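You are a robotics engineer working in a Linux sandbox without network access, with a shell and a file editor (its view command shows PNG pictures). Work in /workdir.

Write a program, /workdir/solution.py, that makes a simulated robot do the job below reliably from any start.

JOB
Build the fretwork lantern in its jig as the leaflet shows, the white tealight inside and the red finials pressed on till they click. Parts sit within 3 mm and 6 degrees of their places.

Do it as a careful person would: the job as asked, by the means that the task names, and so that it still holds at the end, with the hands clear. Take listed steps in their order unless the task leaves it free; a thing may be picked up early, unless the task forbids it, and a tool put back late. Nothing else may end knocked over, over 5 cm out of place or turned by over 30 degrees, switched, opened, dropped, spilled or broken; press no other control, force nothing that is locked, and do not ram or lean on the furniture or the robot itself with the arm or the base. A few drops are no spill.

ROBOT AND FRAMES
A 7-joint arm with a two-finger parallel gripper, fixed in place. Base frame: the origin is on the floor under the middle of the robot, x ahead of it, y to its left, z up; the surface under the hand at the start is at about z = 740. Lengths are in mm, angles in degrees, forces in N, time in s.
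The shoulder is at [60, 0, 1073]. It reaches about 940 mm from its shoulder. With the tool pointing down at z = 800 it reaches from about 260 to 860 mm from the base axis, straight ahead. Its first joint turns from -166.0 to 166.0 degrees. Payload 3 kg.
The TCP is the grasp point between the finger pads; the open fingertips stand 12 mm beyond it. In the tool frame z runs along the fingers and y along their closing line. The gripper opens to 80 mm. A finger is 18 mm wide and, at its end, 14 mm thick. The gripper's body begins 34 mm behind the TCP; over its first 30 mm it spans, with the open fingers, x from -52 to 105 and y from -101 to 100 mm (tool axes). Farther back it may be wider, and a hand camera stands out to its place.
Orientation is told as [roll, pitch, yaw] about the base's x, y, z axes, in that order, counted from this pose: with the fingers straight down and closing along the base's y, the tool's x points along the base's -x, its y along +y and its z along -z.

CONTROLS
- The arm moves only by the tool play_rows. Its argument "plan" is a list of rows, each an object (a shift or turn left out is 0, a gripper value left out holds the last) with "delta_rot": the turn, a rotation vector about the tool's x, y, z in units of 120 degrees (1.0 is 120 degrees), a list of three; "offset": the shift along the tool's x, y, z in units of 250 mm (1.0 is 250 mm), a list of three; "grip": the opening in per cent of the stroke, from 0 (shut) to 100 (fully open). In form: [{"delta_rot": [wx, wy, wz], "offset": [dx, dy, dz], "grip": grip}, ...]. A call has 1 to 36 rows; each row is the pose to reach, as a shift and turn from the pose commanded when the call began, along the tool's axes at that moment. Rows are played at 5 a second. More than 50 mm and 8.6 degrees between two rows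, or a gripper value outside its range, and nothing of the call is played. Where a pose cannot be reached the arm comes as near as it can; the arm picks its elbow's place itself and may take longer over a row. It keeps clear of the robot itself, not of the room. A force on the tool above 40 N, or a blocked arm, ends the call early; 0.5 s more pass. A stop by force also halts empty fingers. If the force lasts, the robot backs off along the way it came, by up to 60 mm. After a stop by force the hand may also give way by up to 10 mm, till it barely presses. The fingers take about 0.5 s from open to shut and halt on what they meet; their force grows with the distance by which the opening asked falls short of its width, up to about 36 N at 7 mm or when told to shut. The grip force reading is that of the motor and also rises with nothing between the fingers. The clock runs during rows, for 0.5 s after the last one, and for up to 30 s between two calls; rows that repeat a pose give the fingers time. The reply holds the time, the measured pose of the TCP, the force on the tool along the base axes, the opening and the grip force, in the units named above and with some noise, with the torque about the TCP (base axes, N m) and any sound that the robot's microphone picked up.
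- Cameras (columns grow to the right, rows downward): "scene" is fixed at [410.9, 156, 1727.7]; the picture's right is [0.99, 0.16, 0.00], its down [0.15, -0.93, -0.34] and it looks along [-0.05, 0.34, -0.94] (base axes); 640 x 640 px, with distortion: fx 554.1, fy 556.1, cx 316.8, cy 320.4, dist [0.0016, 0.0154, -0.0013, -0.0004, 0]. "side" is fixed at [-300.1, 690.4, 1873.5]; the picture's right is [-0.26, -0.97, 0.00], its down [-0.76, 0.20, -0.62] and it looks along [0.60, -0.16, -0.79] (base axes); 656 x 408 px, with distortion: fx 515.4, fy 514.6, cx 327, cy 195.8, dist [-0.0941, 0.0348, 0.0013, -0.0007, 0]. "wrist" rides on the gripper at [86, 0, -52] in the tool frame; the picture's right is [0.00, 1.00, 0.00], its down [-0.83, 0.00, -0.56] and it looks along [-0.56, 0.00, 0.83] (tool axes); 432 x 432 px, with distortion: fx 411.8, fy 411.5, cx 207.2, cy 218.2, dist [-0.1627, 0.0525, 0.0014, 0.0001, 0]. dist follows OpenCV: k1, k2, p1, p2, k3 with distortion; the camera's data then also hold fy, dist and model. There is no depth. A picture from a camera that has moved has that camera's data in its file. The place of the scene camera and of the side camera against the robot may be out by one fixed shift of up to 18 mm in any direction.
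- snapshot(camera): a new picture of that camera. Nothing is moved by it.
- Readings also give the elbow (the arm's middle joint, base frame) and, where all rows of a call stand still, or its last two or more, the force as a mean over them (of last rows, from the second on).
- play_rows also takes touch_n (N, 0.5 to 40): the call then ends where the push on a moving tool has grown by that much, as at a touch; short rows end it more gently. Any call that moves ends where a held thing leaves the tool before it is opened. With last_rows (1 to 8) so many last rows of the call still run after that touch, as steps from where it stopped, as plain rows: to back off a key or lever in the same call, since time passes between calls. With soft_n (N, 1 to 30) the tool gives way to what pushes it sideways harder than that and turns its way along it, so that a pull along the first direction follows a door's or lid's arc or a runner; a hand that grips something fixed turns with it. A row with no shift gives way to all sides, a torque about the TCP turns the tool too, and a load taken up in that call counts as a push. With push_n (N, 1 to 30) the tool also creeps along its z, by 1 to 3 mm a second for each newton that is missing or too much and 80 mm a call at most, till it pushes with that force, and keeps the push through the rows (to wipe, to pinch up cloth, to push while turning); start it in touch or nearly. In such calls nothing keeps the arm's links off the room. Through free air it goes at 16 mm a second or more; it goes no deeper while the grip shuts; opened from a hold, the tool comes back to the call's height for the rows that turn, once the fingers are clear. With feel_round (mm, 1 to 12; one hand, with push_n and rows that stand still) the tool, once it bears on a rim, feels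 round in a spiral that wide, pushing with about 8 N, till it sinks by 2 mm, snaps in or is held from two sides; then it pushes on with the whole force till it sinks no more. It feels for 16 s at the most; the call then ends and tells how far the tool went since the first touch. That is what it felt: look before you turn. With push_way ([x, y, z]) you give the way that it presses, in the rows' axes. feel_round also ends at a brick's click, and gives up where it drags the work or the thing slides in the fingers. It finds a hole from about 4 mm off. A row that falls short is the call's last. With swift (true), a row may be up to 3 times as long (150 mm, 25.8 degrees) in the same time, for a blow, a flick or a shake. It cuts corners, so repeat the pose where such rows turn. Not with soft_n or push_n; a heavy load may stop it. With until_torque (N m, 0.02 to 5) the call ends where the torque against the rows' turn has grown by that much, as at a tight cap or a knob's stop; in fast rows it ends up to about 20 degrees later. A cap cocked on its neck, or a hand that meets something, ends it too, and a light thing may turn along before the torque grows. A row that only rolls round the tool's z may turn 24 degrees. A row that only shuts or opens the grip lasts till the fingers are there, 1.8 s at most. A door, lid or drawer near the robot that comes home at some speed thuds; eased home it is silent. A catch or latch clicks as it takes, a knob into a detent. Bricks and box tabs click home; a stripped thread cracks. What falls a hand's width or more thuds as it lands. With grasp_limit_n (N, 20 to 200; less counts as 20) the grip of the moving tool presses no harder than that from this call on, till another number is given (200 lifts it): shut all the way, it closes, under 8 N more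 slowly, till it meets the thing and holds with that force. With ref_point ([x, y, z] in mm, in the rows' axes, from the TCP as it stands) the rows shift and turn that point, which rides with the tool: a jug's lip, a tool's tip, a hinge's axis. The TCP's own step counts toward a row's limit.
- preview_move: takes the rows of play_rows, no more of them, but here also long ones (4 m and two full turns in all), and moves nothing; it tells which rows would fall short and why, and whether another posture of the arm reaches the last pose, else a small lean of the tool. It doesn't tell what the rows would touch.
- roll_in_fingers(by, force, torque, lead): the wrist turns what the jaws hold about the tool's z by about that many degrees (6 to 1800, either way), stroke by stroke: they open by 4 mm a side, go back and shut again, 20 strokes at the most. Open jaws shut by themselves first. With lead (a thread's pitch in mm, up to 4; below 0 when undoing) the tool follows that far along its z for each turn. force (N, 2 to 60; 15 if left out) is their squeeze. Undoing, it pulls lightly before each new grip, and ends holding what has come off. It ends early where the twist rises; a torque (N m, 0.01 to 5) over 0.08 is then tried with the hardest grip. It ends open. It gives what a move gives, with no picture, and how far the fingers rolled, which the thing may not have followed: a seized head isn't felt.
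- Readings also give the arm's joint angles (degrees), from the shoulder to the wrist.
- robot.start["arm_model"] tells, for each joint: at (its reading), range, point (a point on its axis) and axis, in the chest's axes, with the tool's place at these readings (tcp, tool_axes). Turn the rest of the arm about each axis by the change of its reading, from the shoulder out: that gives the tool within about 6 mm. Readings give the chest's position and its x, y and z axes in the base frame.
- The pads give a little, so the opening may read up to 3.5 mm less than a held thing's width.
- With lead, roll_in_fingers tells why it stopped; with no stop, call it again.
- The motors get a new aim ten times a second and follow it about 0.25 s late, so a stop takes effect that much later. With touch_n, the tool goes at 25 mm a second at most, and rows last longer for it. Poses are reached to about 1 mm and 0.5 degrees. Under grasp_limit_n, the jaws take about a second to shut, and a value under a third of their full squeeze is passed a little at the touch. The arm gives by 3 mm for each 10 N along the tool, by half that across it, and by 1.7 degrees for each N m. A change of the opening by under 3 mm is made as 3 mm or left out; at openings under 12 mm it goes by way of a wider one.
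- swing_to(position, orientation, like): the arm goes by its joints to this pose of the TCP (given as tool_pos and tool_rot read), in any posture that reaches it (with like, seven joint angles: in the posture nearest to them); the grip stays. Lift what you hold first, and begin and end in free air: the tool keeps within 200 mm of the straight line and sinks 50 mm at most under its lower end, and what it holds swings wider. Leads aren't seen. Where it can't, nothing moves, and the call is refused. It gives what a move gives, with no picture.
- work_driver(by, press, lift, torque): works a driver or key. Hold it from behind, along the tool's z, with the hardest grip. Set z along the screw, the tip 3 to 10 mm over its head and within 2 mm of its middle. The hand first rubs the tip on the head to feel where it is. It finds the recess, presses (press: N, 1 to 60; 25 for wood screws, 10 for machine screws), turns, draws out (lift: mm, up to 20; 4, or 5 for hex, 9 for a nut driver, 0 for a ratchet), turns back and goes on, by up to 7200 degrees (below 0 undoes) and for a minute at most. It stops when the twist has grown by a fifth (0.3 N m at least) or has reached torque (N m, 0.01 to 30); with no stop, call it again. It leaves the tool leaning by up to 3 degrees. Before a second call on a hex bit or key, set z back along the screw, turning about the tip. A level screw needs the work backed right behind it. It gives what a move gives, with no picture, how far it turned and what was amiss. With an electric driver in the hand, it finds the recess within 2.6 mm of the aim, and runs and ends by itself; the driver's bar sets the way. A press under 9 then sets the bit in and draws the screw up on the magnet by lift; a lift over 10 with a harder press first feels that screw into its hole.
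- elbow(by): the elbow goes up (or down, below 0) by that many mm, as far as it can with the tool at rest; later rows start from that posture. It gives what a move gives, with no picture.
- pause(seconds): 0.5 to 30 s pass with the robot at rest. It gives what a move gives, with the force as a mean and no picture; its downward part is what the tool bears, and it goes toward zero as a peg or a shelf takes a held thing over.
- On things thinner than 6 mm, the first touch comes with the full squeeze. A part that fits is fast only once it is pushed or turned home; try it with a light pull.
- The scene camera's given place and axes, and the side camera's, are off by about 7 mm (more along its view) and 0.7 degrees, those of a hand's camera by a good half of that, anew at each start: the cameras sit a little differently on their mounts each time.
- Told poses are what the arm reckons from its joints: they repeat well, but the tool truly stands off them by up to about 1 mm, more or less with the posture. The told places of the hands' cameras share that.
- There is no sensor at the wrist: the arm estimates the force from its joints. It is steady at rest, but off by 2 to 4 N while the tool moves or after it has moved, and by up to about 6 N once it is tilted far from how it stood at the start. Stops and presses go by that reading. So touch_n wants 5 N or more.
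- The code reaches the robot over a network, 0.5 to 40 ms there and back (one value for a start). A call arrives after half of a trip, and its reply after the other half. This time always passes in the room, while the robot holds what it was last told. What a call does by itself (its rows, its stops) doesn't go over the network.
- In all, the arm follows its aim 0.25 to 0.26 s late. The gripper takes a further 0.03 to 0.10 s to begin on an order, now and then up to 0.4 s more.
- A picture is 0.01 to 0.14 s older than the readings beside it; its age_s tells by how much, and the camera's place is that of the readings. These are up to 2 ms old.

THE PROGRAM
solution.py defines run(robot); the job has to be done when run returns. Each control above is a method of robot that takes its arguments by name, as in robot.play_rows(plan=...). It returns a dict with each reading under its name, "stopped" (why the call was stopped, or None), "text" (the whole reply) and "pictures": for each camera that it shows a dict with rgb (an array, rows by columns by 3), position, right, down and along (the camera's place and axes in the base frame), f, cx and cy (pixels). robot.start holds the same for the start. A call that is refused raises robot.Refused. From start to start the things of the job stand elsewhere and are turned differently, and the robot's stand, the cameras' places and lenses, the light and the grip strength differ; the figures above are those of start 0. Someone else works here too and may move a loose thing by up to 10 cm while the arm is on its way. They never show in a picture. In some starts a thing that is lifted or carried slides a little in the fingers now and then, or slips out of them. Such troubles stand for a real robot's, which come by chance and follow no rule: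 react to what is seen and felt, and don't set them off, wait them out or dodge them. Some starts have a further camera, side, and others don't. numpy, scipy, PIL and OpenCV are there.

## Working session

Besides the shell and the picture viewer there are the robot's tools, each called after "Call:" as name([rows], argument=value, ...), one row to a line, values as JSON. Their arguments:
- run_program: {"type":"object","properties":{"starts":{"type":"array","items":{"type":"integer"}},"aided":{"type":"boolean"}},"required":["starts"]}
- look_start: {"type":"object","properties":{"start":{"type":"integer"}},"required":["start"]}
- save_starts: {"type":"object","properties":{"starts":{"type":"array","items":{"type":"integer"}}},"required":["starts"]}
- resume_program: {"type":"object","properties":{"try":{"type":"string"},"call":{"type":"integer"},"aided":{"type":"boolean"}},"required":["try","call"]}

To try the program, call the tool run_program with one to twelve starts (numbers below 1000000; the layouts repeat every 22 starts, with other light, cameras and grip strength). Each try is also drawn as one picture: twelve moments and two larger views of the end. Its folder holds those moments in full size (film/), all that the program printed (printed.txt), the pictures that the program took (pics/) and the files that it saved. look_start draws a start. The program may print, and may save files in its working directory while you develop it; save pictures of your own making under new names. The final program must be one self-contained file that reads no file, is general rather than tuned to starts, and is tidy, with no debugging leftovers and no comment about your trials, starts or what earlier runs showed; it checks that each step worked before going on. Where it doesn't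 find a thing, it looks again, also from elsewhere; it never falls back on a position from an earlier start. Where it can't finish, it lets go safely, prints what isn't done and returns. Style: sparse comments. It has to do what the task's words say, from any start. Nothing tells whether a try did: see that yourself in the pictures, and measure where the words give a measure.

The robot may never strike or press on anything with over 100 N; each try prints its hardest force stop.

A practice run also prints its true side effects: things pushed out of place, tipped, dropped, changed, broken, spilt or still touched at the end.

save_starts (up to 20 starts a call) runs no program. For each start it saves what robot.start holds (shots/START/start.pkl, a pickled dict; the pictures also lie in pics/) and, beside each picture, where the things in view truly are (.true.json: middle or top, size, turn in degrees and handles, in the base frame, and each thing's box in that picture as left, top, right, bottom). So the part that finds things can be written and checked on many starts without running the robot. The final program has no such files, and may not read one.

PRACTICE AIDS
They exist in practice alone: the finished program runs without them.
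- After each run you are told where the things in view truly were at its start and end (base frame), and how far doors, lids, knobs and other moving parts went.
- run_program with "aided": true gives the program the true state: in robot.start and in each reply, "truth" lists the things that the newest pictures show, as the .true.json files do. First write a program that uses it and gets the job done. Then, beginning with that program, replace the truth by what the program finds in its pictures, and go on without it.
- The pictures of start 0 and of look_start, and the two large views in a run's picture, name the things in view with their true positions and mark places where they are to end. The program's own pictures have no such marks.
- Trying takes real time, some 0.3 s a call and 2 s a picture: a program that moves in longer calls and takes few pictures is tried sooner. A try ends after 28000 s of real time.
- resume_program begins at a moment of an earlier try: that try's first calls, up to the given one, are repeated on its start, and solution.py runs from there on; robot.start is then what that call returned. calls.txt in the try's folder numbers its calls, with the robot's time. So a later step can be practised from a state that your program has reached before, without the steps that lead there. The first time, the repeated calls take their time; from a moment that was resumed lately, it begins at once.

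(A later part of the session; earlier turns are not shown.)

```bash
cd /workdir && ./mk final && cat solution.py | sed -n 1,520p
```

```text
1647 solution.py
"""Builds the fretwork lantern: tealight, posts, panels, roof, finials."""
import contextlib
import itertools

import cv2
import numpy as np
from scipy import ndimage
from scipy.optimize import least_squares
from scipy.spatial.transform import Rotation

X, Y, Z = np.eye(3)
TOOL_DOWN = np.diag([-1.0, 1.0, -1.0])


class Trouble(Exception):
    """A step that could not be done."""


class Mishap(Trouble):
    """Something went wrong that a fresh look may put right."""


def vec(*v):
    return np.array(v, float)


def unit(v):
    return v / np.linalg.norm(v, axis=-1, keepdims=True)


def turn(rotvec):
    return Rotation.from_rotvec(np.asarray(rotvec, float), degrees=True).as_matrix()


def turn_of(R):
    return Rotation.from_matrix(R).as_rotvec(degrees=True)


def Rz(angle):
    return turn(Z * angle)


def tool(yaw, pitch=0.0, roll=0.0):
    return Rotation.from_euler("xyz", [roll, pitch, yaw], degrees=True).as_matrix() @ TOOL_DOWN


def heading(v):
    return float(np.degrees(np.arctan2(v[1], v[0])))


def wrap(angle, period=360.0):
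    return (angle + period / 2) % period - period / 2


def best(scored):
    return max(scored, key=lambda item: item[0])


class Pose:
    def __init__(self, p=(0, 0, 0), R=np.eye(3)):
        self.p, self.R = np.array(p, float), np.array(R, float)

    def __matmul__(self, other):
        return Pose(self(other.p), self.R @ other.R)

    def __call__(self, points):
        return np.asarray(points, float) @ self.R.T + self.p

    def __add__(self, shift):
        return Pose(self.p + shift, self.R)

    def inv(self):
        return Pose(-self.R.T @ self.p, self.R.T)

    def nudged(self, d):
        """Shifted by d[:3] and turned by d[3:], both in its own axes."""
        return self @ Pose(d[:3], turn(d[3:6]))

    def toward(self, other, share):
        return Pose(self.p + (other.p - self.p) * share, self.R @ turn(turn_of(self.R.T @ other.R) * share))

    def gap(self, other):
        return np.linalg.norm(other.p - self.p), np.linalg.norm(turn_of(self.R.T @ other.R))

    def at_height(self, z):
        return Pose([self.p[0], self.p[1], z], self.R)

    def turned(self, frame, angle):
        """Turned about the frame's z axis."""
        return frame @ Pose(R=Rz(angle)) @ frame.inv() @ self

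    @property
    def yaw(self):
        return heading(self.R[:, 0])


class Chain:
    """Kinematics of the arm, for many postures at once."""

    def __init__(self, start):
        model = start["arm_model"]
        chest = Pose(start["chest position"], np.array(start["chest axes"]).T)
        self.zero = np.array(model["at"])
        self.low, self.high = np.array(model["range"]).T
        self.points = chest(model["point"])
        self.axes = unit(np.array(model["axis"]) @ chest.R.T)
        self.tcp = chest @ Pose(model["tcp"], np.array(model["tool_axes"]).T)
        self.cross = np.array([np.cross(a, np.eye(3)).T for a in self.axes])

    def forward(self, q):
        angle = np.radians(np.atleast_2d(q) - self.zero)
        R, t = np.tile(np.eye(3), (len(angle), 1, 1)), np.zeros((len(angle), 3))
        axes, points = [], []
        for a, axis, point, K in zip(angle.T, self.axes, self.points, self.cross):
            axes.append(R @ axis)
            points.append(R @ point + t)
            R = R @ (np.eye(3) + np.sin(a)[:, None, None] * K + (1 - np.cos(a))[:, None, None] * (K @ K))
            t = points[-1] - R @ point
        return R @ self.tcp.p + t, R @ self.tcp.R, np.stack(axes, 1), np.stack(points, 1)

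    def inverse(self, poses, seed=None):
        """Easy postures for the poses, and by how many degrees each stays off the joint limits."""
        p, R = np.array([a.p for a in poses]), np.array([a.R for a in poses])
        if seed is None:
            q = np.tile(vec(0, 15, 0, 115, 0, 50, 0), (len(p), 1))
            wrist = p - 207 * R[:, :, 2]
            q[:, 0] = np.degrees(np.arctan2(wrist[:, 1], wrist[:, 0] - self.points[0, 0]))
            middle = (self.low[6] + self.high[6]) / 2
            q[:, 6] = middle + wrap(q[:, 0] - np.degrees(np.arctan2(-R[:, 0, 1], R[:, 1, 1])) - middle)
        else:
            q = np.broadcast_to(seed, (len(p), 7)).copy()
        for step in range(40):
            p_now, R_now, axes, points = self.forward(q)
            miss = np.c_[(p - p_now) / 300, Rotation.from_matrix(R @ R_now.transpose(0, 2, 1)).as_rotvec()]
            J = np.concatenate([np.cross(axes, p_now[:, None] - points) / 300, axes], 2).transpose(0, 2, 1)
            wish = np.clip(self.low + 25 - q, 0, None) - np.clip(q - self.high + 25, 0, None)
            wish = np.radians(wish - np.clip(q * vec(0, 0, 0.3, 0, 0.06, 0, 0), -4, 4)) * (step < 32)
            gain = np.linalg.solve(J @ J.transpose(0, 2, 1) + 1e-3 * np.eye(6), miss[..., None] - J @ wish[..., None])
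            dq = np.degrees(wish + (J.transpose(0, 2, 1) @ gain)[..., 0])
            q = np.clip(q + dq / np.maximum(1, np.abs(dq).max(1, keepdims=True) / 20), self.low, self.high)
        spare = np.minimum(q - self.low - vec(0, 0, 0, 24, 0, 0, 0), self.high - q).min(1)
        return q, np.where(np.abs(miss).max(1) < 2e-3, spare, -1.0)


# ---------------------------------------------------------------- pictures

class View:
    """A picture with its lens and the camera's pose."""

    def __init__(self, picture, pose=None):
        self.rgb = np.asarray(picture["rgb"])
        self.smooth = cv2.GaussianBlur(self.rgb.astype(np.float32), (0, 0), 0.6)
        axes = np.array([picture["right"], picture["down"], picture["along"]]).T
        self.pose = pose or Pose(picture["position"], Rotation.from_matrix(axes).as_matrix())
        self.focal = vec(picture["f"], picture.get("fy", picture["f"]))
        self.centre = vec(picture["cx"], picture["cy"])
        self.dist = np.array(picture.get("dist", np.zeros(5)), float)
        self.hidden = np.zeros(self.rgb.shape[:2], np.uint8)
        self.hand, self.evidence = None, {}
        self.depth = np.full(self.hidden.shape, np.inf)

    def project(self, points, pose=None):
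        pose = pose or self.pose
        c = (np.asarray(points, float) - pose.p) @ pose.R
        depth = np.maximum(c[..., 2], 1e-3)
        x, y = np.clip(c[..., 0] / depth, -1.2, 1.2), np.clip(c[..., 1] / depth, -1.2, 1.2)
        k1, k2, p1, p2, k3 = self.dist
        r = x * x + y * y
        g = 1 + r * (k1 + r * (k2 + r * k3))
        bent = [x * g + 2 * p1 * x * y + p2 * (r + 2 * x * x), y * g + p1 * (r + 2 * y * y) + 2 * p2 * x * y]
        return np.stack(bent, -1) * self.focal + self.centre

    def rays(self, pixels):
        flat = (np.asarray(pixels, float).reshape(-1, 1, 2) - self.centre) / self.focal
        flat = cv2.undistortPoints(flat, np.eye(3), self.dist)[:, 0]
        return np.c_[flat, np.ones(len(flat))] @ self.pose.R.T

    def on_level(self, pixels, z):
        rays = self.rays(pixels)
        return self.pose.p + rays * ((z - self.pose.p[2]) / rays[:, 2])[:, None]

    def sample(self, pixels, image=None):
        uv = np.asarray(pixels, np.float32)
        image = self.smooth if image is None else image
        flat = uv.reshape(-1, uv.shape[-2], 2)
        out = cv2.remap(image, flat[..., 0], flat[..., 1], cv2.INTER_LINEAR, borderMode=cv2.BORDER_REPLICATE)
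        return out.reshape(uv.shape[:-1] + image.shape[2:])

    def nearest(self, pixels, image):
        at = np.clip(np.rint(pixels), 0, np.array(image.shape[1::-1]) - 1).astype(int)
        return image[at[..., 1], at[..., 0]]

    def sees(self, pixels, border=3):
        inside = ((pixels >= border) & (pixels < np.array(self.rgb.shape[1::-1]) - border)).all(-1)
        return inside & (self.nearest(pixels, self.hidden) == 0)

    def block(self, boxes):
        """Notes for each pixel how far ahead the nearest of the boxes is."""
        rays = self.rays(np.indices(self.depth.shape)[::-1].reshape(2, -1).T)
        ways, depth = unit(rays), self.depth.reshape(-1)
        for box in boxes:
            toward, size = box.pose.p - self.pose.p, box.half @ box.half
            near = np.flatnonzero((ways @ toward) ** 2 > toward @ toward - size)
            ends = (np.outer((-1, 1), box.half) + toward @ box.pose.R)[..., None] / (rays[near] @ box.pose.R).T
            enter, leave = ends.min(0).max(0), ends.max(0).min(0)
            depth[near] = np.minimum(depth[near], np.where((enter > 0) & (enter < leave), enter, np.inf))

    def unblocked(self, points, pixels):
        return (points - self.pose.p) @ self.pose.R[:, 2] < self.nearest(pixels, self.depth) + 5

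    def cover(self, points, mask=None, grow=2):
        """Marks the convex hull of the points in the mask, by default as hidden."""
        mask = self.hidden if mask is None else mask
        hull = cv2.convexHull(np.rint(self.project(points)).astype(np.int32))
        cv2.fillConvexPoly(mask, hull, 1)
        if grow:
            cv2.polylines(mask, [hull], True, 1, 2 * grow + 1)
        return mask


class Edges:
    """Points on a thing's outline: place, direction, way out, and the change of colour on the way out."""

    def __init__(self, at, along, out, change):
        self.at = np.array(at, float).reshape(-1, 3)
        self.along, self.out, self.change = (
            np.broadcast_to(np.asarray(a, float), self.at.shape) for a in (along, out, change))

    def __len__(self):
        return len(self.at)

    def __add__(self, other):
        return Edges(*(np.vstack(pair) for pair in zip(self.parts(), other.parts())))

    def __radd__(self, zero):
        return self

    def __getitem__(self, pick):
        return Edges(*(a[pick] for a in self.parts()))

    def parts(self):
        return self.at, self.along, self.out, self.change

    def placed(self, pose):
        return Edges(pose(self.at), self.along @ pose.R.T, self.out @ pose.R.T, self.change)

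    def facing(self, eye):
        """The sine by which each edge's outer side looks at the eye."""
        return (unit(eye - self.at) * self.out).sum(1)


def line(a, b, out, change, step=2.5):
    a, b = np.asarray(a, float), np.asarray(b, float)
    return Edges(np.linspace(a, b, max(2, int(np.linalg.norm(b - a) / step) + 1)), unit(b - a), out, change)


def circle(centre, radius, change, count=24):
    a = np.linspace(0, 2 * np.pi, count, endpoint=False)
    out = np.c_[np.cos(a), np.sin(a), 0 * a]
    return Edges(np.asarray(centre, float) + radius * out, np.cross(Z, out), out, change)


def oblong(centre, half_x, half_y, change, step=2.5, trim=1.5):
    centre = np.asarray(centre, float)
    return sum(line(centre + s * a * u - (b - trim) * v, centre + s * a * u + (b - trim) * v, s * u, change, step)
               for a, u, b, v in ((half_x, X, half_y, Y), (half_y, Y, half_x, X)) for s in (1, -1))


def corners(low, high):
    return np.array([[x, y, z] for x in (low[0], high[0]) for y in (low[1], high[1]) for z in (low[2], high[2])], float)


def normals(view, edges):
    uv = view.project(edges.at)
    t = view.project(edges.at + 0.2 * edges.along) - uv
    n = np.c_[-t[:, 1], t[:, 0]] / (np.linalg.norm(t, axis=1, keepdims=True) + 1e-9)
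    side = ((view.project(edges.at + 0.2 * edges.out) - uv) * n).sum(1)
    return uv, n * np.where(side < 0, -1, 1)[:, None]


def contrast(step, change):
    """How strongly a colour step is of the expected kind; no expectation takes any step."""
    size = np.linalg.norm(change, axis=-1)
    return np.where(size > 0, (step * change).sum(-1) / (size + 1e-9), 0.6 * np.linalg.norm(step, axis=-1))


def trace(view, edges, reach):
    """Looks across each edge for the step in colour. Gives pixels, normals, found and in view."""
    uv, n = normals(view, edges)
    s = np.arange(-reach - 1.5, reach + 1.6, 0.25)
    profile = view.sample(uv[:, None] + n[:, None] * s[:, None])
    step, s = contrast(profile[:, 4:] - profile[:, :-4], edges.change[:, None]), s[2:-2]
    best = (step * (1 - 0.4 * (s / (reach + 1)) ** 2)).argmax(1)
    peak = step[np.arange(len(best)), best]
    weight = np.clip(step - 0.6 * peak[:, None], 0, None) * (np.abs(s - s[best][:, None]) < 1.6)
    offset = (weight * s).sum(1) / (weight.sum(1) + 1e-9)
    found = uv + n * offset[:, None]
    seen = view.sees(uv) & view.unblocked(edges.at, uv)
    return found, n, seen & view.sees(found) & (peak > 2.5) & (np.abs(offset) < reach), seen


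def response(view, edges, shifts, gap=2.0):
    """For each shift of the edges, how well the picture bears them out (to 1)."""
    uv, n = view.project(edges.at + shifts[:, None]), gap * normals(view, edges)[1]
    step = contrast(view.sample(uv + n) - view.sample(uv - n), edges.change)
    return (np.clip(step / 20, -0.5, 1) * view.sees(uv)).mean(1)


def grid(frame, reach, step):
    """Shifts in the frame's plane."""
    span = step * np.arange(-np.ceil(reach / step), np.ceil(reach / step) + 1)
    return (span[:, None, None] * frame.R[:, 0] + span[:, None] * frame.R[:, 1]).reshape(-1, 3)


def fit(sights, place, spread, reaches=(5, 3, 2, 1.5), start=None):
    """Fits the pose place(x) to (view, edges) pairs; spread is how far each of x is expected to go.

    Gives x and the share of the edges in view that agree with it.
    """
    spread = np.asarray(spread, float)
    x = np.zeros(len(spread)) if start is None else np.array(start, float)
    for reach in reaches:
        traced = [(view, edges.at, *trace(view, edges.placed(place(x)), reach)) for view, edges in sights]

        def misses(x):
            pose = place(x)
            return np.concatenate([((view.project(pose(at[ok])) - found[ok]) * n[ok]).sum(1)
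                                   for view, at, found, n, ok, _ in traced])

        soft = max(0.4, reach / 5)
        x = least_squares(lambda x: np.r_[soften(misses(x), soft), x / spread], x, method="lm", max_nfev=200).x
    in_view = sum(seen.sum() for *_, seen in traced)
    return x, (np.abs(misses(x)) < 1.0).sum() / max(in_view, 8)


def soften(miss, scale):
    """Residuals whose squares add up to a Cauchy loss."""
    return np.sign(miss) * scale * np.sqrt(np.log1p((miss / scale) ** 2))


def lathe(*profile):
    """Points round the z axis for (radius, height) pairs."""
    return np.vstack([circle([0, 0, z], r, 0, 48).at for r, z in profile])


def silhouette(pieces, eye, change, step=2.0):
    """The outline of convex pieces, each given by its points, as seen from the eye."""
    ahead = unit(np.vstack(pieces).mean(0) - eye)
    across = np.linalg.svd(ahead[None])[2][1:]

    def flat(points):
        return (500 * ((points - eye) @ across.T) / ((points - eye) @ ahead)[:, None]).astype(np.float32)

    rims = [piece[cv2.convexHull(flat(piece), returnPoints=False)[:, 0]] for piece in pieces]
    outline = []
    for rim in rims:
        sides = np.roll(rim, -1, 0) - rim
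        ends = np.cumsum(np.linalg.norm(np.cross(sides, ahead), axis=1))
        marks = np.arange(step / 2, ends[-1], step)
        i = np.searchsorted(ends, marks)
        at = rim[i] + sides[i] * (1 - (ends[i] - marks) / np.diff(ends, prepend=0)[i])[:, None]
        out = unit(np.cross(sides[i], at - eye))
        out *= np.sign(((at - rim.mean(0)) * out).sum(1))[:, None]
        free = np.ones(len(at), bool)
        for other in (flat(other) for other in rims if other is not rim):
            free &= [cv2.pointPolygonTest(other, uv.tolist(), True) < -0.5 for uv in flat(at)]
        outline.append(Edges(at, np.cross(out, unit(at - eye)), out, change)[free])
    return sum(outline)


def refine(views, shape, pose, frame, spread, reaches=(5, 3, 2, 1.5)):
    """Fits a shape's pose; spread is its expected shift and turn in the frame. Gives the share that agrees, and the pose."""
    def place(x):
        return frame.nudged(x) @ frame.inv() @ pose

    x = np.zeros(6)
    for stage in (reaches[:2], reaches[2:]):
        x, share = fit([(view, shape.edges(view, place(x))) for view in views], place, spread, stage, x)
    return share, place(x)


def locate(view, shape, guesses, frame, reach, spread):
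    """Searches the frame's plane round each guess, and refines the best."""
    pixel = np.linalg.norm(frame.p - view.pose.p) / view.focal[0]
    gap = np.clip(reach / pixel / 10, 1.5, 4)
    shifts, found = grid(frame, reach, gap * pixel), []
    for guess in guesses:
        score = response(view, shape.edges(view, guess).placed(guess), shifts, gap)
        score -= 0.05 * np.linalg.norm(shifts, axis=1) / reach
        found.append((score.max(), guess, shifts[score.argmax()]))
    found.sort(key=lambda item: -item[0])
    return best(refine([view], shape, guess + shift, frame + shift, spread) for _, guess, shift in found[:3])


# ---------------------------------------------------------------- the arm

FINGER_HALF, FINGER_END, PAD_THICK = 9.0, 9.5, 9.43
TILT = np.radians(34.25)
MOUNT = Pose([86.4, 0, -52], [[0, -np.cos(TILT), -np.sin(TILT)], [1, 0, 0], [0, -np.sin(TILT), np.cos(TILT)]])


class Arm:
    """Moves and looks in true coordinates, given the joints' zero errors and the camera's true mount."""

    def __init__(self, robot):
        self.robot, self.chain = robot, Chain(robot.start)
        self.mount, self.joint_error = MOUNT, np.zeros(7)
        self.read(robot.start)
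        self.aim = self.pose

    def read(self, reply):
        self.reply, self.stopped = reply, reply.get("stopped")
        roll, pitch, yaw = reply["tool_rot"]
        self.told = Pose(reply["tool_pos"], tool(yaw, pitch, roll))
        self.q, self.width = np.array(reply["joint angles"], float), float(reply["width"])
        self.force = np.array(reply["contact_force"], float)
        self.joints = [a[0] for a in self.chain.forward(self.q)[2:]]
        self.pose = self.corrected(self.told, self.joints, self.joint_error)

    @staticmethod
    def corrected(told, joints, error):
        axes, points = joints
        return Pose(told.p + np.radians(error) @ np.cross(axes, told.p - points), turn(error @ axes) @ told.R)

    def play(self, poses, grip=None, **options):
        back = self.aim.inv()
        rows = [{"offset": (d.p / 250).tolist(), "delta_rot": (turn_of(d.R) / 120).tolist()}
                for d in (back @ pose for pose in poses)]
        if grip is not None:
            for row in rows:
                row["grip"] = float(np.clip(grip / 0.8, 0, 100))
        self.read(self.robot.play_rows(plan=rows, **options))
        self.aim = self.pose if self.stopped else poses[-1]
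        return not self.stopped

    def move(self, *path, step=40.0, rest=0, **options):
        """Straight lines through the poses, step mm a row. False if something stopped it."""
        poses, last = [], self.aim
        for goal in path:
            far, round_by = last.gap(goal)
            count = max(1, int(np.ceil(max(far / step, round_by / 8))))
            poses += [last.toward(goal, (i + 1) / count) for i in range(count)]
            last = goal
        poses += [last] * rest
        return all(self.play(poses[i:i + 36], **options) for i in range(0, len(poses), 36))

    def settle(self, goal, point=(0, 0, 0), within=0.6):
        """Takes out what the servos leave over, for a point that rides with the tool."""
        for gain in (1.0, 0.6, 0.5, 0.4):
            miss = goal(point) - self.pose(point)
            if np.linalg.norm(miss * vec(1, 1, 0.4)) < within:
                break
            self.aim = goal + -gain * miss
            self.move(goal)
        self.aim = goal

    def swing(self, posture):
        path = [Pose(p, R) for p, R in zip(*self.chain.forward(np.linspace(self.q, posture, 12))[:2])]
        angles = Rotation.from_matrix(path[-1].R @ TOOL_DOWN).as_euler("xyz", degrees=True)
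        try:
            self.read(self.robot.swing_to(position=path[-1].p.tolist(), orientation=angles.tolist(), like=posture.tolist()))
        except self.robot.Refused:
            return self.move(*path, touch_n=15)
        self.aim = self.pose
        return not self.stopped

    def grip(self, opening, limit=200):
        self.play([self.aim] * 2, opening, grasp_limit_n=limit)
        return self.width

    def look(self):
        picture = self.robot.snapshot(camera="wrist")["pictures"]["wrist"]
        view = View(picture)
        view.told = Pose(self.told.p, view.pose.R @ MOUNT.R.T)
        view.joints, view.width = self.joints, self.width
        view.hand = self.corrected(view.told, self.joints, self.joint_error)
        view.pose = view.hand @ self.mount
        for side in (1, -1):
            inner = side * (self.width / 2 - 1.5)
            view.cover(view.hand(corners([-10, inner, -12], [10, inner + side * 17, FINGER_END + 1])))
            view.cover(view.hand(corners([-11, inner + side * 8, -30], [11, inner + side * 30, -4])))
        return view

    def overview(self, camera="scene"):
        return View(self.robot.snapshot(camera=camera)["pictures"][camera])


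# ---------------------------------------------------------------- the kit
# The site's frame lies on the table under the jig's middle, with y toward the racks.

TABLE, BASE_TOP, RECESS, POST_HEIGHT, PEG_TOP, ROOF_THICK, SPAN = 740.0, 22.0, 14.5, 100.0, 122.0, 10.0, 48.0
TENON, SLOT_DEPTH = 17.0, 20.0
RACK_PLACES, POST_ROW, PANEL_ROW = (-84, -28, 28, 84), 170.0, 290.0
CORNERS = ((-1, -1), (1, -1), (1, 1), (-1, 1))
ANY, LIGHTER, DARKER = (0, 0, 0), (1, 1, 1), (-1, -1, -1)
OFF_WOOD, ONTO_WOOD, OFF_RED, OFF_PINE = (-1, 0, 0.8), (0.7, 0, -1), (-1, 1.3, 0), (-1, -1, 0.3)


class Box:
    def __init__(self, low, high, pose=Pose()):
        low, high = np.asarray(low, float), np.asarray(high, float)
        self.pose, self.half = pose @ Pose((low + high) / 2), (high - low) / 2

    def placed(self, pose, grow=0.0):
        return Box(-self.half - grow, self.half + grow, pose @ self.pose)

    def corners(self, grow=0.0):
        return self.pose(corners(-self.half - grow, self.half + grow))


class Shape:
    """Convex pieces, the change of colour off their outline, marks on faces that look up, a point to press on,
    and by colour some points that show it."""

    def __init__(self, name, pieces, change, marks=None, top=None, **dabs):
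        self.name, self.pieces, self.change, self.marks, self.top, self.dabs = name, pieces, change, marks, top, dabs
        self.boxes = [Box(piece.min(0), piece.max(0)) for piece in pieces]
        self.middle = self.boxes[0].pose.p

    def edges(self, view, pose):
```

```bash
cd /workdir && cat solution.py | sed -n 520,1000p
```

```text
    def edges(self, view, pose):
        eye = pose.inv()(view.pose.p)
        edges = silhouette(self.pieces, eye, self.change, max(1.0, np.linalg.norm(eye - self.middle) / 150))
        return edges + self.marks if self.marks and eye[2] > self.marks.at[:, 2].max() else edges


def square(half, bottom, top):
    return corners([-half, -half, bottom], [half, half, top])


def rings(count, *profile):
    return np.vstack([circle([0, 0, z], r, 0, count).at for r, z in profile])


def mirrored(*points):
    return np.array([(side * x, 0, z) for x, z in points for side in (1, -1)], float)


TEALIGHT = Shape("tealight", [lathe((19.1, 0), (19.1, 17))], ANY, circle([0, 0, 17], 19.1, DARKER, 48), white=rings(8, (16, 16), (8, 16)))
PEG = Shape("peg", [lathe((3.6, POST_HEIGHT), (3.6, PEG_TOP - 5), (1.7, PEG_TOP))], OFF_PINE)
POST = Shape("post", [square(10, 0, POST_HEIGHT), np.vstack([square(6, -15, 0), square(4.3, -17, -15)]), *PEG.pieces], ANY, top=PEG_TOP * Z,
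             dark=np.vstack([square(3, -14, -7), *(square(8, z, z + 19) for z in (2, 40, 79))]), pine=np.outer(range(104, 121, 2), Z))
PANEL = Shape("panel", [np.vstack([corners([-42.5, -2, 3], [42.5, 2, 99.5]), corners([-39.5, -2, 0], [39.5, 2, 3])])], OFF_PINE, top=99.5 * Z,
              pine=mirrored((12, 4), (38, 5), (39, 28), (39, 50), (39, 72), (39, 96), (12, 96), (24, 81), (28, 75)),
              dark=mirrored((4, 78), (23, 20), (8, 20)))
ROOF = Shape("roof", [np.vstack([square(65, 0, ROOF_THICK - 1.5), square(63.5, 0, ROOF_THICK)]), lathe((23.3, ROOF_THICK), (23.3, 28.5), (22, 30))],
             OFF_WOOD, sum(circle([i * SPAN, j * SPAN, 9.6], 4, (1, 0, 0), 16) for i, j in CORNERS), (-14, -14, 30),
             dark=np.vstack([square(62, 2, 8), rings(4, (62, 5), (21, 28)), rings(8, (45, 5))]))
FINIAL = Shape("finial", [lathe((9.7, 0), (9.8, 13), (8.3, 17.6), (3.4, 22)), lathe((3.4, 22), (2.6, 25))], OFF_RED, top=25 * Z,
               red=rings(6, (8.5, 1), (8.5, 13), (1.5, 23)))
KIT = {TEALIGHT: 1, POST: 4, PANEL: 4, ROOF: 1, FINIAL: 4}
LOOSE = (TEALIGHT, ROOF, FINIAL)

JIG = [Box([-45, -84, 0], [45, 84, 12]), Box([-84, -45, 0], [84, 45, 12]), Box([-65, -65, 0], [65, 65, BASE_TOP])]
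LANTERN = Box([-66, -66, 0], [66, 66, 157])
RACKS = [Box([-120, POST_ROW - 22, 0], [120, POST_ROW + 22, 22]), Box([-110, PANEL_ROW - 55, 0], [110, PANEL_ROW + 55, 24])]
RACK_ENDS = [(Pose([-110, PANEL_ROW, 0], Rz(180)), 55), (Pose([-120, POST_ROW, 0], Rz(180)), 22)]
LANE = Box([-225, -400, 0], [-185, 400, 200])
SCREWS = sum(circle([i * a, j * b, 12.05], 3.56, ONTO_WOOD, 16) for i, j in CORNERS for a, b in ((74.78, 32.88), (32.88, 74.78)))
BASE_MARKS = sum(oblong([i * SPAN, j * SPAN, BASE_TOP - 1], 6.3, 6.3, (1, 0, 0)) for i, j in CORNERS)
BASE_IN_JIG = Shape("base", [box.corners() for box in JIG], OFF_WOOD, SCREWS + BASE_MARKS)
POST_PLACES = [Pose([x, POST_ROW, BASE_TOP]) for x in RACK_PLACES]
PANEL_PLACES = [Pose([x, PANEL_ROW, 4], Rz(90)) for x in RACK_PLACES]
SITE = Shape("site", [box.corners() for box in JIG + RACKS] + [place(POST.pieces[0]) for place in POST_PLACES]
             + [place(PANEL.pieces[0]) for place in PANEL_PLACES], OFF_WOOD)
LEAN = Pose(R=turn(30 * Y))
LEAFLET = Shape("leaflet", [LEAN(corners([0, -212, 0], [1, 212, 305]))], DARKER)
LEAFLET_STAND = [Box([0, -212, 0], [4, 212, 306], LEAN), Box([0, -212, -5], [190, 212, 0]), Box([0, -130, 0], [165, 130, 306], LEAN)]
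LYING, ON_SHOULDER = Pose([-12.5, 0, 9.8], turn(90 * Y)), Pose([-12, 0, 13.1], turn(106.5 * Y))
AT_REST = {TEALIGHT: Pose(), POST: Pose([-50, 0, 10], turn(90 * Y)), PANEL: Pose([-50, 0, 42.5], turn(90 * Y)), ROOF: Pose(), FINIAL: LYING}
STEADY = {TEALIGHT: 120, ROOF: 25}
ON_TABLE = (30, 30, 0.01, 0.01, 0.01, 30)


def warmth(rgb):
    return np.log((rgb[..., 0] + 4) / (rgb[..., 2] + 4))


def colours(view):
    """Masks of what is wooden, dark wood, pine, red and white, told against the grey of the table."""
    rgb, clear = view.smooth, view.hidden == 0
    grey = clear & (np.abs(warmth(rgb)) < 0.4) & (rgb.sum(2) > 0.7 * np.percentile(rgb.sum(2)[clear], 70))
    rgb = rgb * (128 / np.median(rgb[grey], axis=0))
    ruddy, yellow = -np.diff(np.log(rgb + 4)).transpose(2, 0, 1)
    red = rgb @ vec(1, -2, 1) > 0.19 * rgb.sum(2) + 10
    pine = (yellow > np.maximum(0.3, 1.4 * ruddy)) & (ruddy < 0.42)
    white = (rgb.min(2) > 165) | ((rgb[..., 0] > 140) & (np.abs(warmth(rgb) - 0.16) < 0.09))
    masks = {"wood": (warmth(rgb) > 0.42) & ~red, "dark": (ruddy > 0.38) & ~pine & ~red, "pine": pine, "red": red, "white": white}
    return {colour: mask & clear for colour, mask in masks.items()}


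def find_site(view, near, reach, yaws):
    """Matches the plan of jig and racks to the wooden parts of the picture. Gives the pose and the match (to 1)."""
    step, size = 4.0, 95
    span = step * np.arange(-size - reach // step, size + reach // step + 1)
    uv = view.project(np.stack(np.broadcast_arrays(near[0] + span, near[1] + span[:, None], TABLE + 20), -1))
    seen = view.sees(uv).astype(np.float32)
    wood = (2 * view.sample(uv, colours(view)["wood"].astype(np.float32)) - 1) * seen
    found = (-1, None)
    for yaw in yaws:
        plan = np.zeros((2 * size + 1,) * 2, np.uint8)
        for box in JIG + RACKS:
            cv2.fillConvexPoly(plan, cv2.convexHull(np.rint((box.corners(-2) @ Rz(yaw).T)[:, :2] / step + size).astype(np.int32)), 1)
        plan = 2 * plan.astype(np.float32) - cv2.dilate(plan, cv2.getStructuringElement(cv2.MORPH_ELLIPSE, (15, 15)))
        score = cv2.matchTemplate(wood, plan, cv2.TM_CCORR)
        _, top, _, (i, j) = cv2.minMaxLoc(score)
        if top > found[0]:
            in_view = (np.abs(plan) * seen[j:j + len(plan), i:i + len(plan)]).sum()
            found = top, Pose([near[0] + span[i + size], near[1] + span[j + size], TABLE], Rz(yaw)), top / in_view
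    return found[1:]


# ---------------------------------------------------------------- keeping clear

BODY = [Box([-32, -103, -105], [32, 103, -60]), Box([-26, -102, -60], [26, 102, -34]), Box([-54, -45, -95], [-26, 45, -41]),
        Box([26, -18, -95], [110, 18, -40]), Box([-52, -98, -155], [52, 112, -105]), Box([-52, -52, -295], [52, 52, -155])]
FINGER = [Box([-half, 0, back], [half, thick, front])
          for half, thick, back, front in ((9, 14, -6, 12), (10, 17.5, -10, -6), (10, 21, -15, -10), (11, 26.5, -34, -15))]
FOREARM = [Box([-400, -62, -62], [-58, 135, 62])] + [Box([-58, -62, -28], [58, 135, 28], Pose(R=turn(angle * Y))) for angle in (0, 60, 120)]
FAR_ENOUGH, BATCH = 40.0, 600


def table_top(height=TABLE):
    return Box([-1500, -1500, -100], [1500, 1500, height])


def stacked(boxes):
    return np.array([b.pose.p for b in boxes]), np.array([b.pose.R for b in boxes]), np.array([b.half for b in boxes])


def carried(boxes, p, R):
    """The boxes at each of the poses: middles, axes and half sizes, by pose and box."""
    middle, axes, half = stacked(boxes)
    return p[:, None] + middle @ R.transpose(0, 2, 1), R[:, None] @ axes, np.tile(half, (len(p), 1, 1))


def fingers(p, R, width):
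    sides = (carried(FINGER, p + side[:, :, 1] * np.reshape(width, (-1, 1)) / 2, side) for side in (R, R @ Rz(180)))
    return [np.concatenate(pair, 1) for pair in zip(*sides)]


def links(chain, q):
    _, _, axes, points = chain.forward(q)
    return carried(FOREARM, points[:, 5], np.stack([axes[:, 4], axes[:, 5], np.cross(axes[:, 4], axes[:, 5])], -1))


def clearance(moving, fixed):
    """By pose, the least gap between the moving boxes and the fixed ones; negative where they overlap."""
    (p, R, half), (fixed_p, fixed_R, fixed_half) = moving, stacked(fixed)
    if len(p) > BATCH:
        return np.concatenate([clearance([a[i:i + BATCH] for a in moving], fixed) for i in range(0, len(p), BATCH)])
    extent, fixed_extent = (np.abs(R) * half[..., None, :]).sum(-1), (np.abs(fixed_R) * fixed_half[:, None]).sum(-1)
    rough = (np.abs(p[:, :, None] - fixed_p) - extent[:, :, None] - fixed_extent).max(-1)
    n, k, m = np.nonzero(rough < FAR_ENOUGH)
    a, b = R[n, k].transpose(0, 2, 1), fixed_R[m].transpose(0, 2, 1)
    ways = np.concatenate([a, b, unit(np.cross(a[:, :, None], b[:, None]).reshape(-1, 9, 3) + 1e-7)], 1)
    gaps = (np.abs(ways @ (p[n, k] - fixed_p[m])[..., None]) - np.abs(ways @ R[n, k]) @ half[n, k, :, None]
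            - np.abs(ways @ fixed_R[m]) @ fixed_half[m, :, None])
    least = np.full(len(p), FAR_ENOUGH)
    np.minimum.at(least, n, gaps.max((1, 2), initial=-1e3))
    return least


def distances(points, boxes):
    """For each point, how far it is from the nearest of the boxes."""
    middle, axes, half = stacked(boxes)
    beyond = np.abs(np.einsum("nmi,mij->nmj", points[:, None] - middle, axes)) - half
    return np.linalg.norm(beyond.clip(0), axis=2).min(1)


def as_arrays(poses):
    return np.array([a.p for a in poses]), np.array([a.R for a in poses])


# ---------------------------------------------------------------- the things on the table

class Part:
    """A part's pose, how far it may be from there, whether it lies any old way, and whether it is built in."""

    def __init__(self, shape, pose, slack, astray=False):
        self.shape, self.pose, self.slack, self.astray, self.built = shape, pose, slack, astray, False

    @property
    def middle(self):
        return self.pose(self.shape.middle)

    def same_as(self, other):
        return (self.shape is other.shape and np.linalg.norm(self.middle - other.middle) < 3
                and self.pose.R[:, 2] @ other.pose.R[:, 2] > np.cos(np.radians(4)))

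    def boxes(self):
        return [box.placed(self.pose, self.slack) for box in self.shape.boxes]


def resting(shape, spot, spread=0):
    """Poses in which the shape may rest at a spot of the table."""
    if shape is FINIAL:
        return [spot @ Pose(R=Rz(yaw)) @ LYING for yaw in range(0, 360, 15)] + [spot]
    return [spot @ Pose(R=Rz(yaw)) for yaw in (range(-spread, spread + 1, 2) if shape is ROOF else [0])]


def alike(shape, pose):
    """The poses, turned about the shape's own axis, that look like this one."""
    return [pose @ Pose(R=Rz(yaw)) for yaw in range(0, 360, {POST: 90, ROOF: 90, PANEL: 180}.get(shape, 5))]


def right_way_up(views, pose):
    """A panel's pose, or that pose end over end: whichever has the windows where the views are darker."""
    def lightness(pose):
        return sum(np.log(view.sample(view.project(pose(PANEL.dabs["dark"]))) + 4)[:, 1].sum() for view in views if view.hand)
    return min((pose, pose @ Pose(PANEL.top, turn(180 * Y))), key=lightness)


def sunk(points):
    """How deep points in the site's frame lie in the table, the jig or a rack."""
    inside = [(box.half - np.abs(points - box.pose.p)).min(-1) for box in JIG + RACKS]
    return np.max(inside + [-points[..., 2]], axis=0).clip(0, 10)


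def support(views, shape, site, p, R):
    """For each pose, how well the views' evidence bears out the shape's colours."""
    if len(p) > BATCH:
        return np.concatenate([support(views, shape, site, p[i:i + BATCH], R[i:i + BATCH]) for i in range(0, len(p), BATCH)])
    total = STEADY.get(shape, 0) * (R[:, 2, 2] - 1)
    for colour, dabs in shape.dabs.items():
        points = p[:, None] + dabs @ R.transpose(0, 2, 1)
        total -= 0.15 * len(views) * sunk(site.inv()(points)).sum(1)
        for view in views:
            uv = view.project(points)
            total += np.where(view.sees(uv) & view.unblocked(points, uv), view.nearest(uv, view.evidence[colour]), -0.1).sum(1)
    return total


def hunches(views, shape, site, rng):
    """Random poses that put a point of the shape on the ray of a pixel of its colour that nothing known accounts for."""
    p, R, count = [np.zeros((0, 3))], [np.zeros((0, 3, 3))], 32000 // len(views)
    for view in views:
        for colour, dabs in shape.dabs.items():
            pixels = np.argwhere(view.evidence[colour] > 0.8)[:, ::-1]
            pixels = pixels[np.linalg.norm(view.on_level(pixels, site.p[2]) - site.p, axis=1) < 520] if len(pixels) else pixels
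            if len(pixels):
                tumble = 0.12 if shape in STEADY else 1
                R.append(Rotation.from_quat(rng.normal(size=(count, 4)) * (tumble, tumble, 1, 1)).as_matrix())
                points = view.on_level(rng.choice(pixels, count), site.p[2] + 200 * rng.random(count) ** 2)
                p.append(points - (R[-1] @ rng.choice(dabs, count)[..., None])[..., 0])
    return np.vstack(p), np.vstack(R)


def track_down(views, shape, site, guesses):
    """The pose, of any kind, in which the views show a part that the bench does not know; first the share of its edges that agree."""
    rng = np.random.default_rng(len(views))
    p, R = hunches(views, shape, site, rng)
    score = support(views, shape, site, p, R)
    for scale in np.geomspace(1, 0.05, 24):
        keep = np.argsort(-score)[:int(300 * scale)]
        p, R, score = p[keep], R[keep], score[keep]
        for _ in range(12 if len(p) else 0):
            flip = 90 * np.eye(3)[rng.integers(3, size=len(p))] * rng.choice([0, 0, 0, 0, 0, 1, -1, 2], (len(p), 1))
            size = scale * rng.random((len(p), 1))
            new_R = R @ turn(flip) @ turn(20 * size * rng.normal(size=p.shape))
            new_p = p + (R - new_R) @ shape.middle + 14 * size * rng.normal(size=p.shape)
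            new_score = support(views, shape, site, new_p, new_R)
            up = new_score > score
            p[up], R[up], score[up] = new_p[up], new_R[up], new_score[up]
    close = [view for view in views if view.hand]
    starts = [Pose(p[i], R[i] @ Rz(roll)) for i in np.argsort(-score)[:3] if score[i] > 0 for roll in ((0, 30, 60) if shape is POST else [0])]
    if starts and shape is FINIAL:
        starts = resting(FINIAL, Pose(starts[0](shape.middle) - 10 * Z))[::3]
    fits = [refine(close, shape, pose, Pose(pose(shape.middle)), (5, 5, 5, 6, 6, 6), (6, 4, 2.5, 1.5)) for pose in starts + guesses]
    return best(fits + [(0, None)])


def patches(view, mask, level):
    """Oblongs round the mask's patches, taken to lie at that level: middle and turn, and the two sides."""
    for contour in cv2.findContours(mask.astype(np.uint8), cv2.RETR_EXTERNAL, cv2.CHAIN_APPROX_NONE)[0]:
        middle, sides, yaw = cv2.minAreaRect(view.on_level(contour[:, 0], level)[:, :2].astype(np.float32))
        yield Pose([*middle, level], Rz(yaw)), np.array(sides)


class Bench:
    """Where the jig, the parts and the things to keep clear of are."""

    def __init__(self, site, eye, leaflet):
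        self.site, self.base, self.eye, self.leaflet = site, site, eye, leaflet
        self.parts, self.others = [], []

    @classmethod
    def seen_in(cls, view):
        """From a picture of the scene camera; None if it does not show the jig, the racks and the leaflet."""
        site, match = find_site(view, view.on_level(view.centre, TABLE)[0], 300, range(0, 360, 4))
        share, site = refine([view], SITE, site, site, (15, 15, 15, 0.7, 0.7, 3), (8, 5, 3, 2, 1.5))
        eye, site = site.inv() @ view.pose, Pose(site.p, Rz(site.yaw)).at_height(TABLE)
        view.pose = site @ eye
        middle = site @ Pose([200, 0, 0])
        agreed, leaflet = locate(view, LEAFLET, [middle.turned(middle, yaw) for yaw in range(-12, 13, 2)], middle, 200, ON_TABLE)
        return cls(site, eye, site.inv() @ leaflet) if match > 0.6 and min(share, agreed) > 0.4 else None

    @property
    def table(self):
        return self.site.p[2]

    def stock(self):
        self.parts = [Part(shape, self.site @ place, 1.0)
                      for shape, places in ((POST, POST_PLACES), (PANEL, PANEL_PLACES)) for place in places]

    def waiting(self, shape):
        return [part for part in self.parts if part.shape is shape and not part.built]

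    def count(self, shape):
        return sum(part.shape is shape and part.built for part in self.parts)

    def fixtures(self):
        return [box.placed(self.site) for box in JIG + RACKS] + [box.placed(self.site @ self.leaflet, 4) for box in LEAFLET_STAND]

    def obstacles(self, without=None):
        return self.fixtures() + self.others + [box for part in self.parts if part is not without for box in part.boxes()]

    def weigh(self, view, shape):
        """Notes in the view, for each colour of the shape, where it is news (1), accounted for (0) or absent (-1)."""
        view.block(self.obstacles() + [table_top(self.table)])
        masks = colours(view)
        for colour in shape.dabs:
            boxes = self.others + [LEAFLET.boxes[0].placed(self.site @ self.leaflet, 4)] + [JIG[2].placed(self.site)] * (colour == "dark")
            known = np.zeros_like(view.hidden)
            for part in self.parts:
                dabs = part.shape.dabs.get(colour, ())
                boxes += [Box(dabs.min(0) - 4, dabs.max(0) + 4, part.pose)] if len(dabs) else []
            for box in boxes:
                view.cover(box.corners(), known)
            seen = np.clip(2.5 * cv2.GaussianBlur(masks[colour].astype(np.float32), (0, 0), 1.5) - 0.3, 0, 1)
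            view.evidence[colour] = seen * (known == 0) + seen - 1
        return view

    def missing(self):
        return [shape for shape, count in KIT.items() for _ in range(count - sum(part.shape is shape for part in self.parts))]

    def survey(self, view, tidy=True):
        """Finds the loose parts afresh in a picture from the scene camera; on a tidy bench, also the things that lie about."""
        view.pose = self.site @ self.eye
        known = [part for part in self.parts if part.shape in LOOSE and not (part.built or part.astray)]
        self.parts = [part for part in self.parts if part not in known]
        masks = self.search(view, known)
        if tidy:
            rest = cv2.morphologyEx(((masks["wood"] | masks["red"]) & (view.hidden == 0)).astype(np.uint8), cv2.MORPH_OPEN, np.ones((5, 5)))
            self.others = [Box([*-sides / 2 - 2, -20], [*sides / 2 + 2, 5], spot) for spot, sides in patches(view, rest, self.table + 20)]
        view.hidden[:] = 0

    def search(self, view, known=()):
        """Adds the loose parts that the picture shows, and hides in it all that is accounted for."""
        view.cover((self.site @ self.leaflet)(LEAFLET.boxes[0].corners(6)))
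        for box in [box.placed(self.site) for box in JIG + RACKS] + [box for part in self.parts for box in part.boxes()]:
            view.cover(box.corners(), grow=1)
        masks = colours(view)
        for shape, colour, height, least, most in ((TEALIGHT, "white", 17, 20, 50), (ROOF, "wood", 10, 105, 155), (FINIAL, "red", 10, 6, 34)):
            spots = [spot.at_height(self.table) for spot, sides in patches(view, masks[colour], self.table + height)
                     if least < sides.min() and sides.max() < most and spot.gap(self.site)[0] < 600]
            for spot in sorted(spots, key=lambda spot: spot.gap(self.site)[0]):
                share, pose = locate(view, shape, resting(shape, spot, 4), spot, 5, ON_TABLE)
                part = Part(shape, pose, 3.0)
                if share > 0.5 and shape in self.missing():
                    same = [old for old in known if old.shape is shape and np.linalg.norm(old.middle - part.middle) < 6]
                    self.parts.append(same[0] if same else part)
                    view.cover(pose(np.vstack(shape.pieces)), grow=3)
        return masks


# ---------------------------------------------------------------- finding the way

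class Mover:
    """Takes the hand from place to place, clear of what the bench knows."""

    def __init__(self, robot):
        self.arm, self.bench = Arm(robot), None
        self.held, self.hold = None, None
        scene = View(robot.start["pictures"]["scene"])
        self.bearing = heading(scene.on_level(scene.centre, TABLE)[0])

    def judge(self, poses, width, obstacles):
        """Postures for the poses, and what each costs: more in a tight spot, infinite where it can't be taken."""
        (p, R), table = as_arrays(poses), table_top(self.bench.table)
        tips = clearance(fingers(p, R, width), obstacles + [table_top(self.bench.table - 6)])
        body = clearance(carried(BODY, p, R), obstacles + [table])
        q, cost = np.zeros((len(p), 7)), np.full(len(p), np.inf)
        free = np.flatnonzero((tips > 0.8) & (body > 2.5))
        if len(free):
            q[free], spare = self.arm.chain.inverse([poses[i] for i in free])
            wrist = clearance(links(self.arm.chain, q[free]), obstacles + [table])
            tight = sum(weight * np.clip(want - got, 0, None) for weight, want, got in (
                (0.4, 25, spare), (1.5, 5, tips[free]), (0.7, 14, body[free]), (0.3, 30, wrist)))
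            cost[free] = np.where((spare > 4) & (wrist > 5), tight + 0.05 * np.abs(q[free, 2]), np.inf)
        return q, cost

    def way_is_clear(self, path, obstacles):
        p, R = self.arm.chain.forward(path)[:2]
        boxes = BODY + ([box.placed(self.hold) for box in self.held.shape.boxes] if self.held else [])
        return all(clearance(moving, obstacles).min() > 20
                   for moving in (carried(boxes, p, R), fingers(p, R, self.arm.width), links(self.arm.chain, path)))

    def route(self, goal, like):
        """The lowest clear way by the joints: the poses over both ends, and the postures from one to the other."""
        arm = self.arm
        obstacles = [table_top()] + (self.bench.obstacles(self.held) if self.bench else [])
        ends, postures = [arm.pose, goal], np.array([arm.q, like])
        for level in min(arm.pose.p[2], goal.p[2]) + np.arange(0, 330, 20):
            raised = [pose.at_height(max(level, pose.p[2])) for pose in ends]
            q, spare = arm.chain.inverse(raised, postures)
            for i in np.flatnonzero(spare > -0.5):
                ends[i], postures[i] = raised[i], q[i]
            # Where the hand can rise no further, the shoulder lifts the whole arm.
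            tops = postures.copy()
            tops[:, 1] -= [np.degrees(max(level - end.p[2], 0) / np.hypot(*end.p[:2])) for end in ends]
            if self.way_is_clear(np.linspace(*tops, 60), obstacles):
                return ends, [postures[0], *np.linspace(*tops, 2 + int(np.abs(tops[1] - tops[0])[:6].max() // 70)), postures[1]]

    def travel(self, goal, like=None, detour=True):
        """Straight up, across and straight down."""
        arm = self.arm
        like = arm.chain.inverse([goal])[0][0] if like is None else like
        route = self.route(goal, like)
        if not route:
            if not detour:
                raise Mishap("there is no clear way")
            self.travel(Pose(Rz(self.bearing) @ vec(480, 0, TABLE + 300), tool(self.bearing)), detour=False)
            return self.travel(goal, like, detour=False)
        (first, last), postures = route
        clear = first.p[2] <= arm.pose.p[2] or arm.move(first)
        for before, q in zip(postures, postures[1:]):
            clear = clear and (np.allclose(q, before) or arm.swing(q))
        if not (clear and arm.move(last, goal)):
            raise Mishap(arm.stopped)

    def go_to_best(self, poses, costs, width):
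        q, cost = self.judge(poses, width, self.bench.obstacles(self.held))
        cost = cost + costs + 0.01 * np.abs(q - self.arm.q).sum(1)
        if np.isfinite(cost.min()):
            self.travel(poses[cost.argmin()], q[cost.argmin()])
        return np.isfinite(cost.min())

    def view_of(self, point, distance, pitches=(34, 20, 0, -20), yaws=range(0, 360, 30)):
        """Looks at the point, if it can be done, at the first of the pitches that comes easily."""
        camera = (MOUNT @ Pose([0, 0, distance])).inv()
        poses = [Pose(point, tool(self.bench.site.yaw + yaw, pitch) @ MOUNT.R) @ camera for pitch in pitches for yaw in yaws]
        if self.go_to_best(poses, 3.0 * np.repeat(range(len(pitches)), len(yaws)), self.arm.width):
            return self.arm.look()

    def stand_aside(self, side=1):
        bearing = self.bearing + 52 * side
        if not self.bench:
            self.arm.move(self.arm.pose.at_height(max(self.arm.pose.p[2], TABLE + 320)))
        self.travel(Pose(Rz(bearing) @ vec(530, 0, TABLE + 320), tool(bearing)))

    def calibrate(self):
        """Finds the jig, the camera's mount and the joints' zero errors from views of the jig and the fingers."""
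        arm, bench, views = self.arm, self.bench, []
        for yaw, pitch, distance, opening in ((0, 20, 340, 60), (0, -10, 240, 50), (-90, 0, 240, 10), (-60, 40, 220, 40),
                                              (30, 35, 220, 20), (90, 0, 240, 30), (120, 40, 220, 60), (180, 10, 250, 14),
                                              (170, 45, 220, 45)):
            arm.grip(opening)
            view = self.view_of(bench.site([0, 0, 15]), distance, [pitch], [yaw - 20, yaw, yaw + 20])
            if view:
                view.hidden[:] = 0
                share, view.site = locate(view, BASE_IN_JIG, [bench.site], bench.site, 14 if views else 45, (30, 30, 8, 0.5, 0.5, 3))
                if share > 0.4:
                    views.append(view)
                    bench.site = Pose(view.site.p, Rz(view.site.yaw)).at_height(TABLE)
        if len(views) < 5:
            raise Trouble("the hand's camera does not find the jig")
        arm.mount, arm.joint_error, bench.site, bench.base = adjust(views, bench.site)
        arm.read(arm.reply)
        arm.aim = arm.pose


def pad_edges(width):
    """The edges of the dark pads in the tool's frame."""
    return sum(line([9, s * (width / 2 + 9.45), -2], [9, s * (width / 2 + 9.4), 8.5], s * Y, LIGHTER, 1.0)
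               + line([9, s * (width / 2 + 3), 9.5], [9, s * (width / 2 + 7.5), 9.5], Z, LIGHTER, 1.0) for s in (1, -1))


def adjust(views, site):
    """The mount, joint errors, jig and base that explain all views best."""
    spread = np.r_[[5] * 3, [0.5] * 3, [0.15] * 6, 20, 20, 3, 3, 1, 1, 1]

    def model(x):
        jig = site.nudged([*x[12:15], 0, 0, x[15]])
        return MOUNT.nudged(x[:6]), np.r_[0, x[6:12]], jig, jig.nudged([*x[16:18], 0, 0, 0, x[18]])

    def frames(x):
        mount, error, jig, base = model(x)
        hands = [Arm.corrected(view.told, view.joints, error) for view in views]
        return [(hand @ mount, (jig, base, hand)) for hand in hands]

    def misses(x):
        return np.concatenate([((view.project(places[k](at), camera) - found) * n).sum(1)
                               for view, (camera, places), marks in zip(views, frames(x), traced) for k, at, found, n in marks])

    x = np.zeros(len(spread))
    for stage, reach in enumerate((2.5, 6, 3, 1.5)):
        traced = []
        for view, (camera, places) in zip(views, frames(x)):
            if stage:
                view.pose = camera
```

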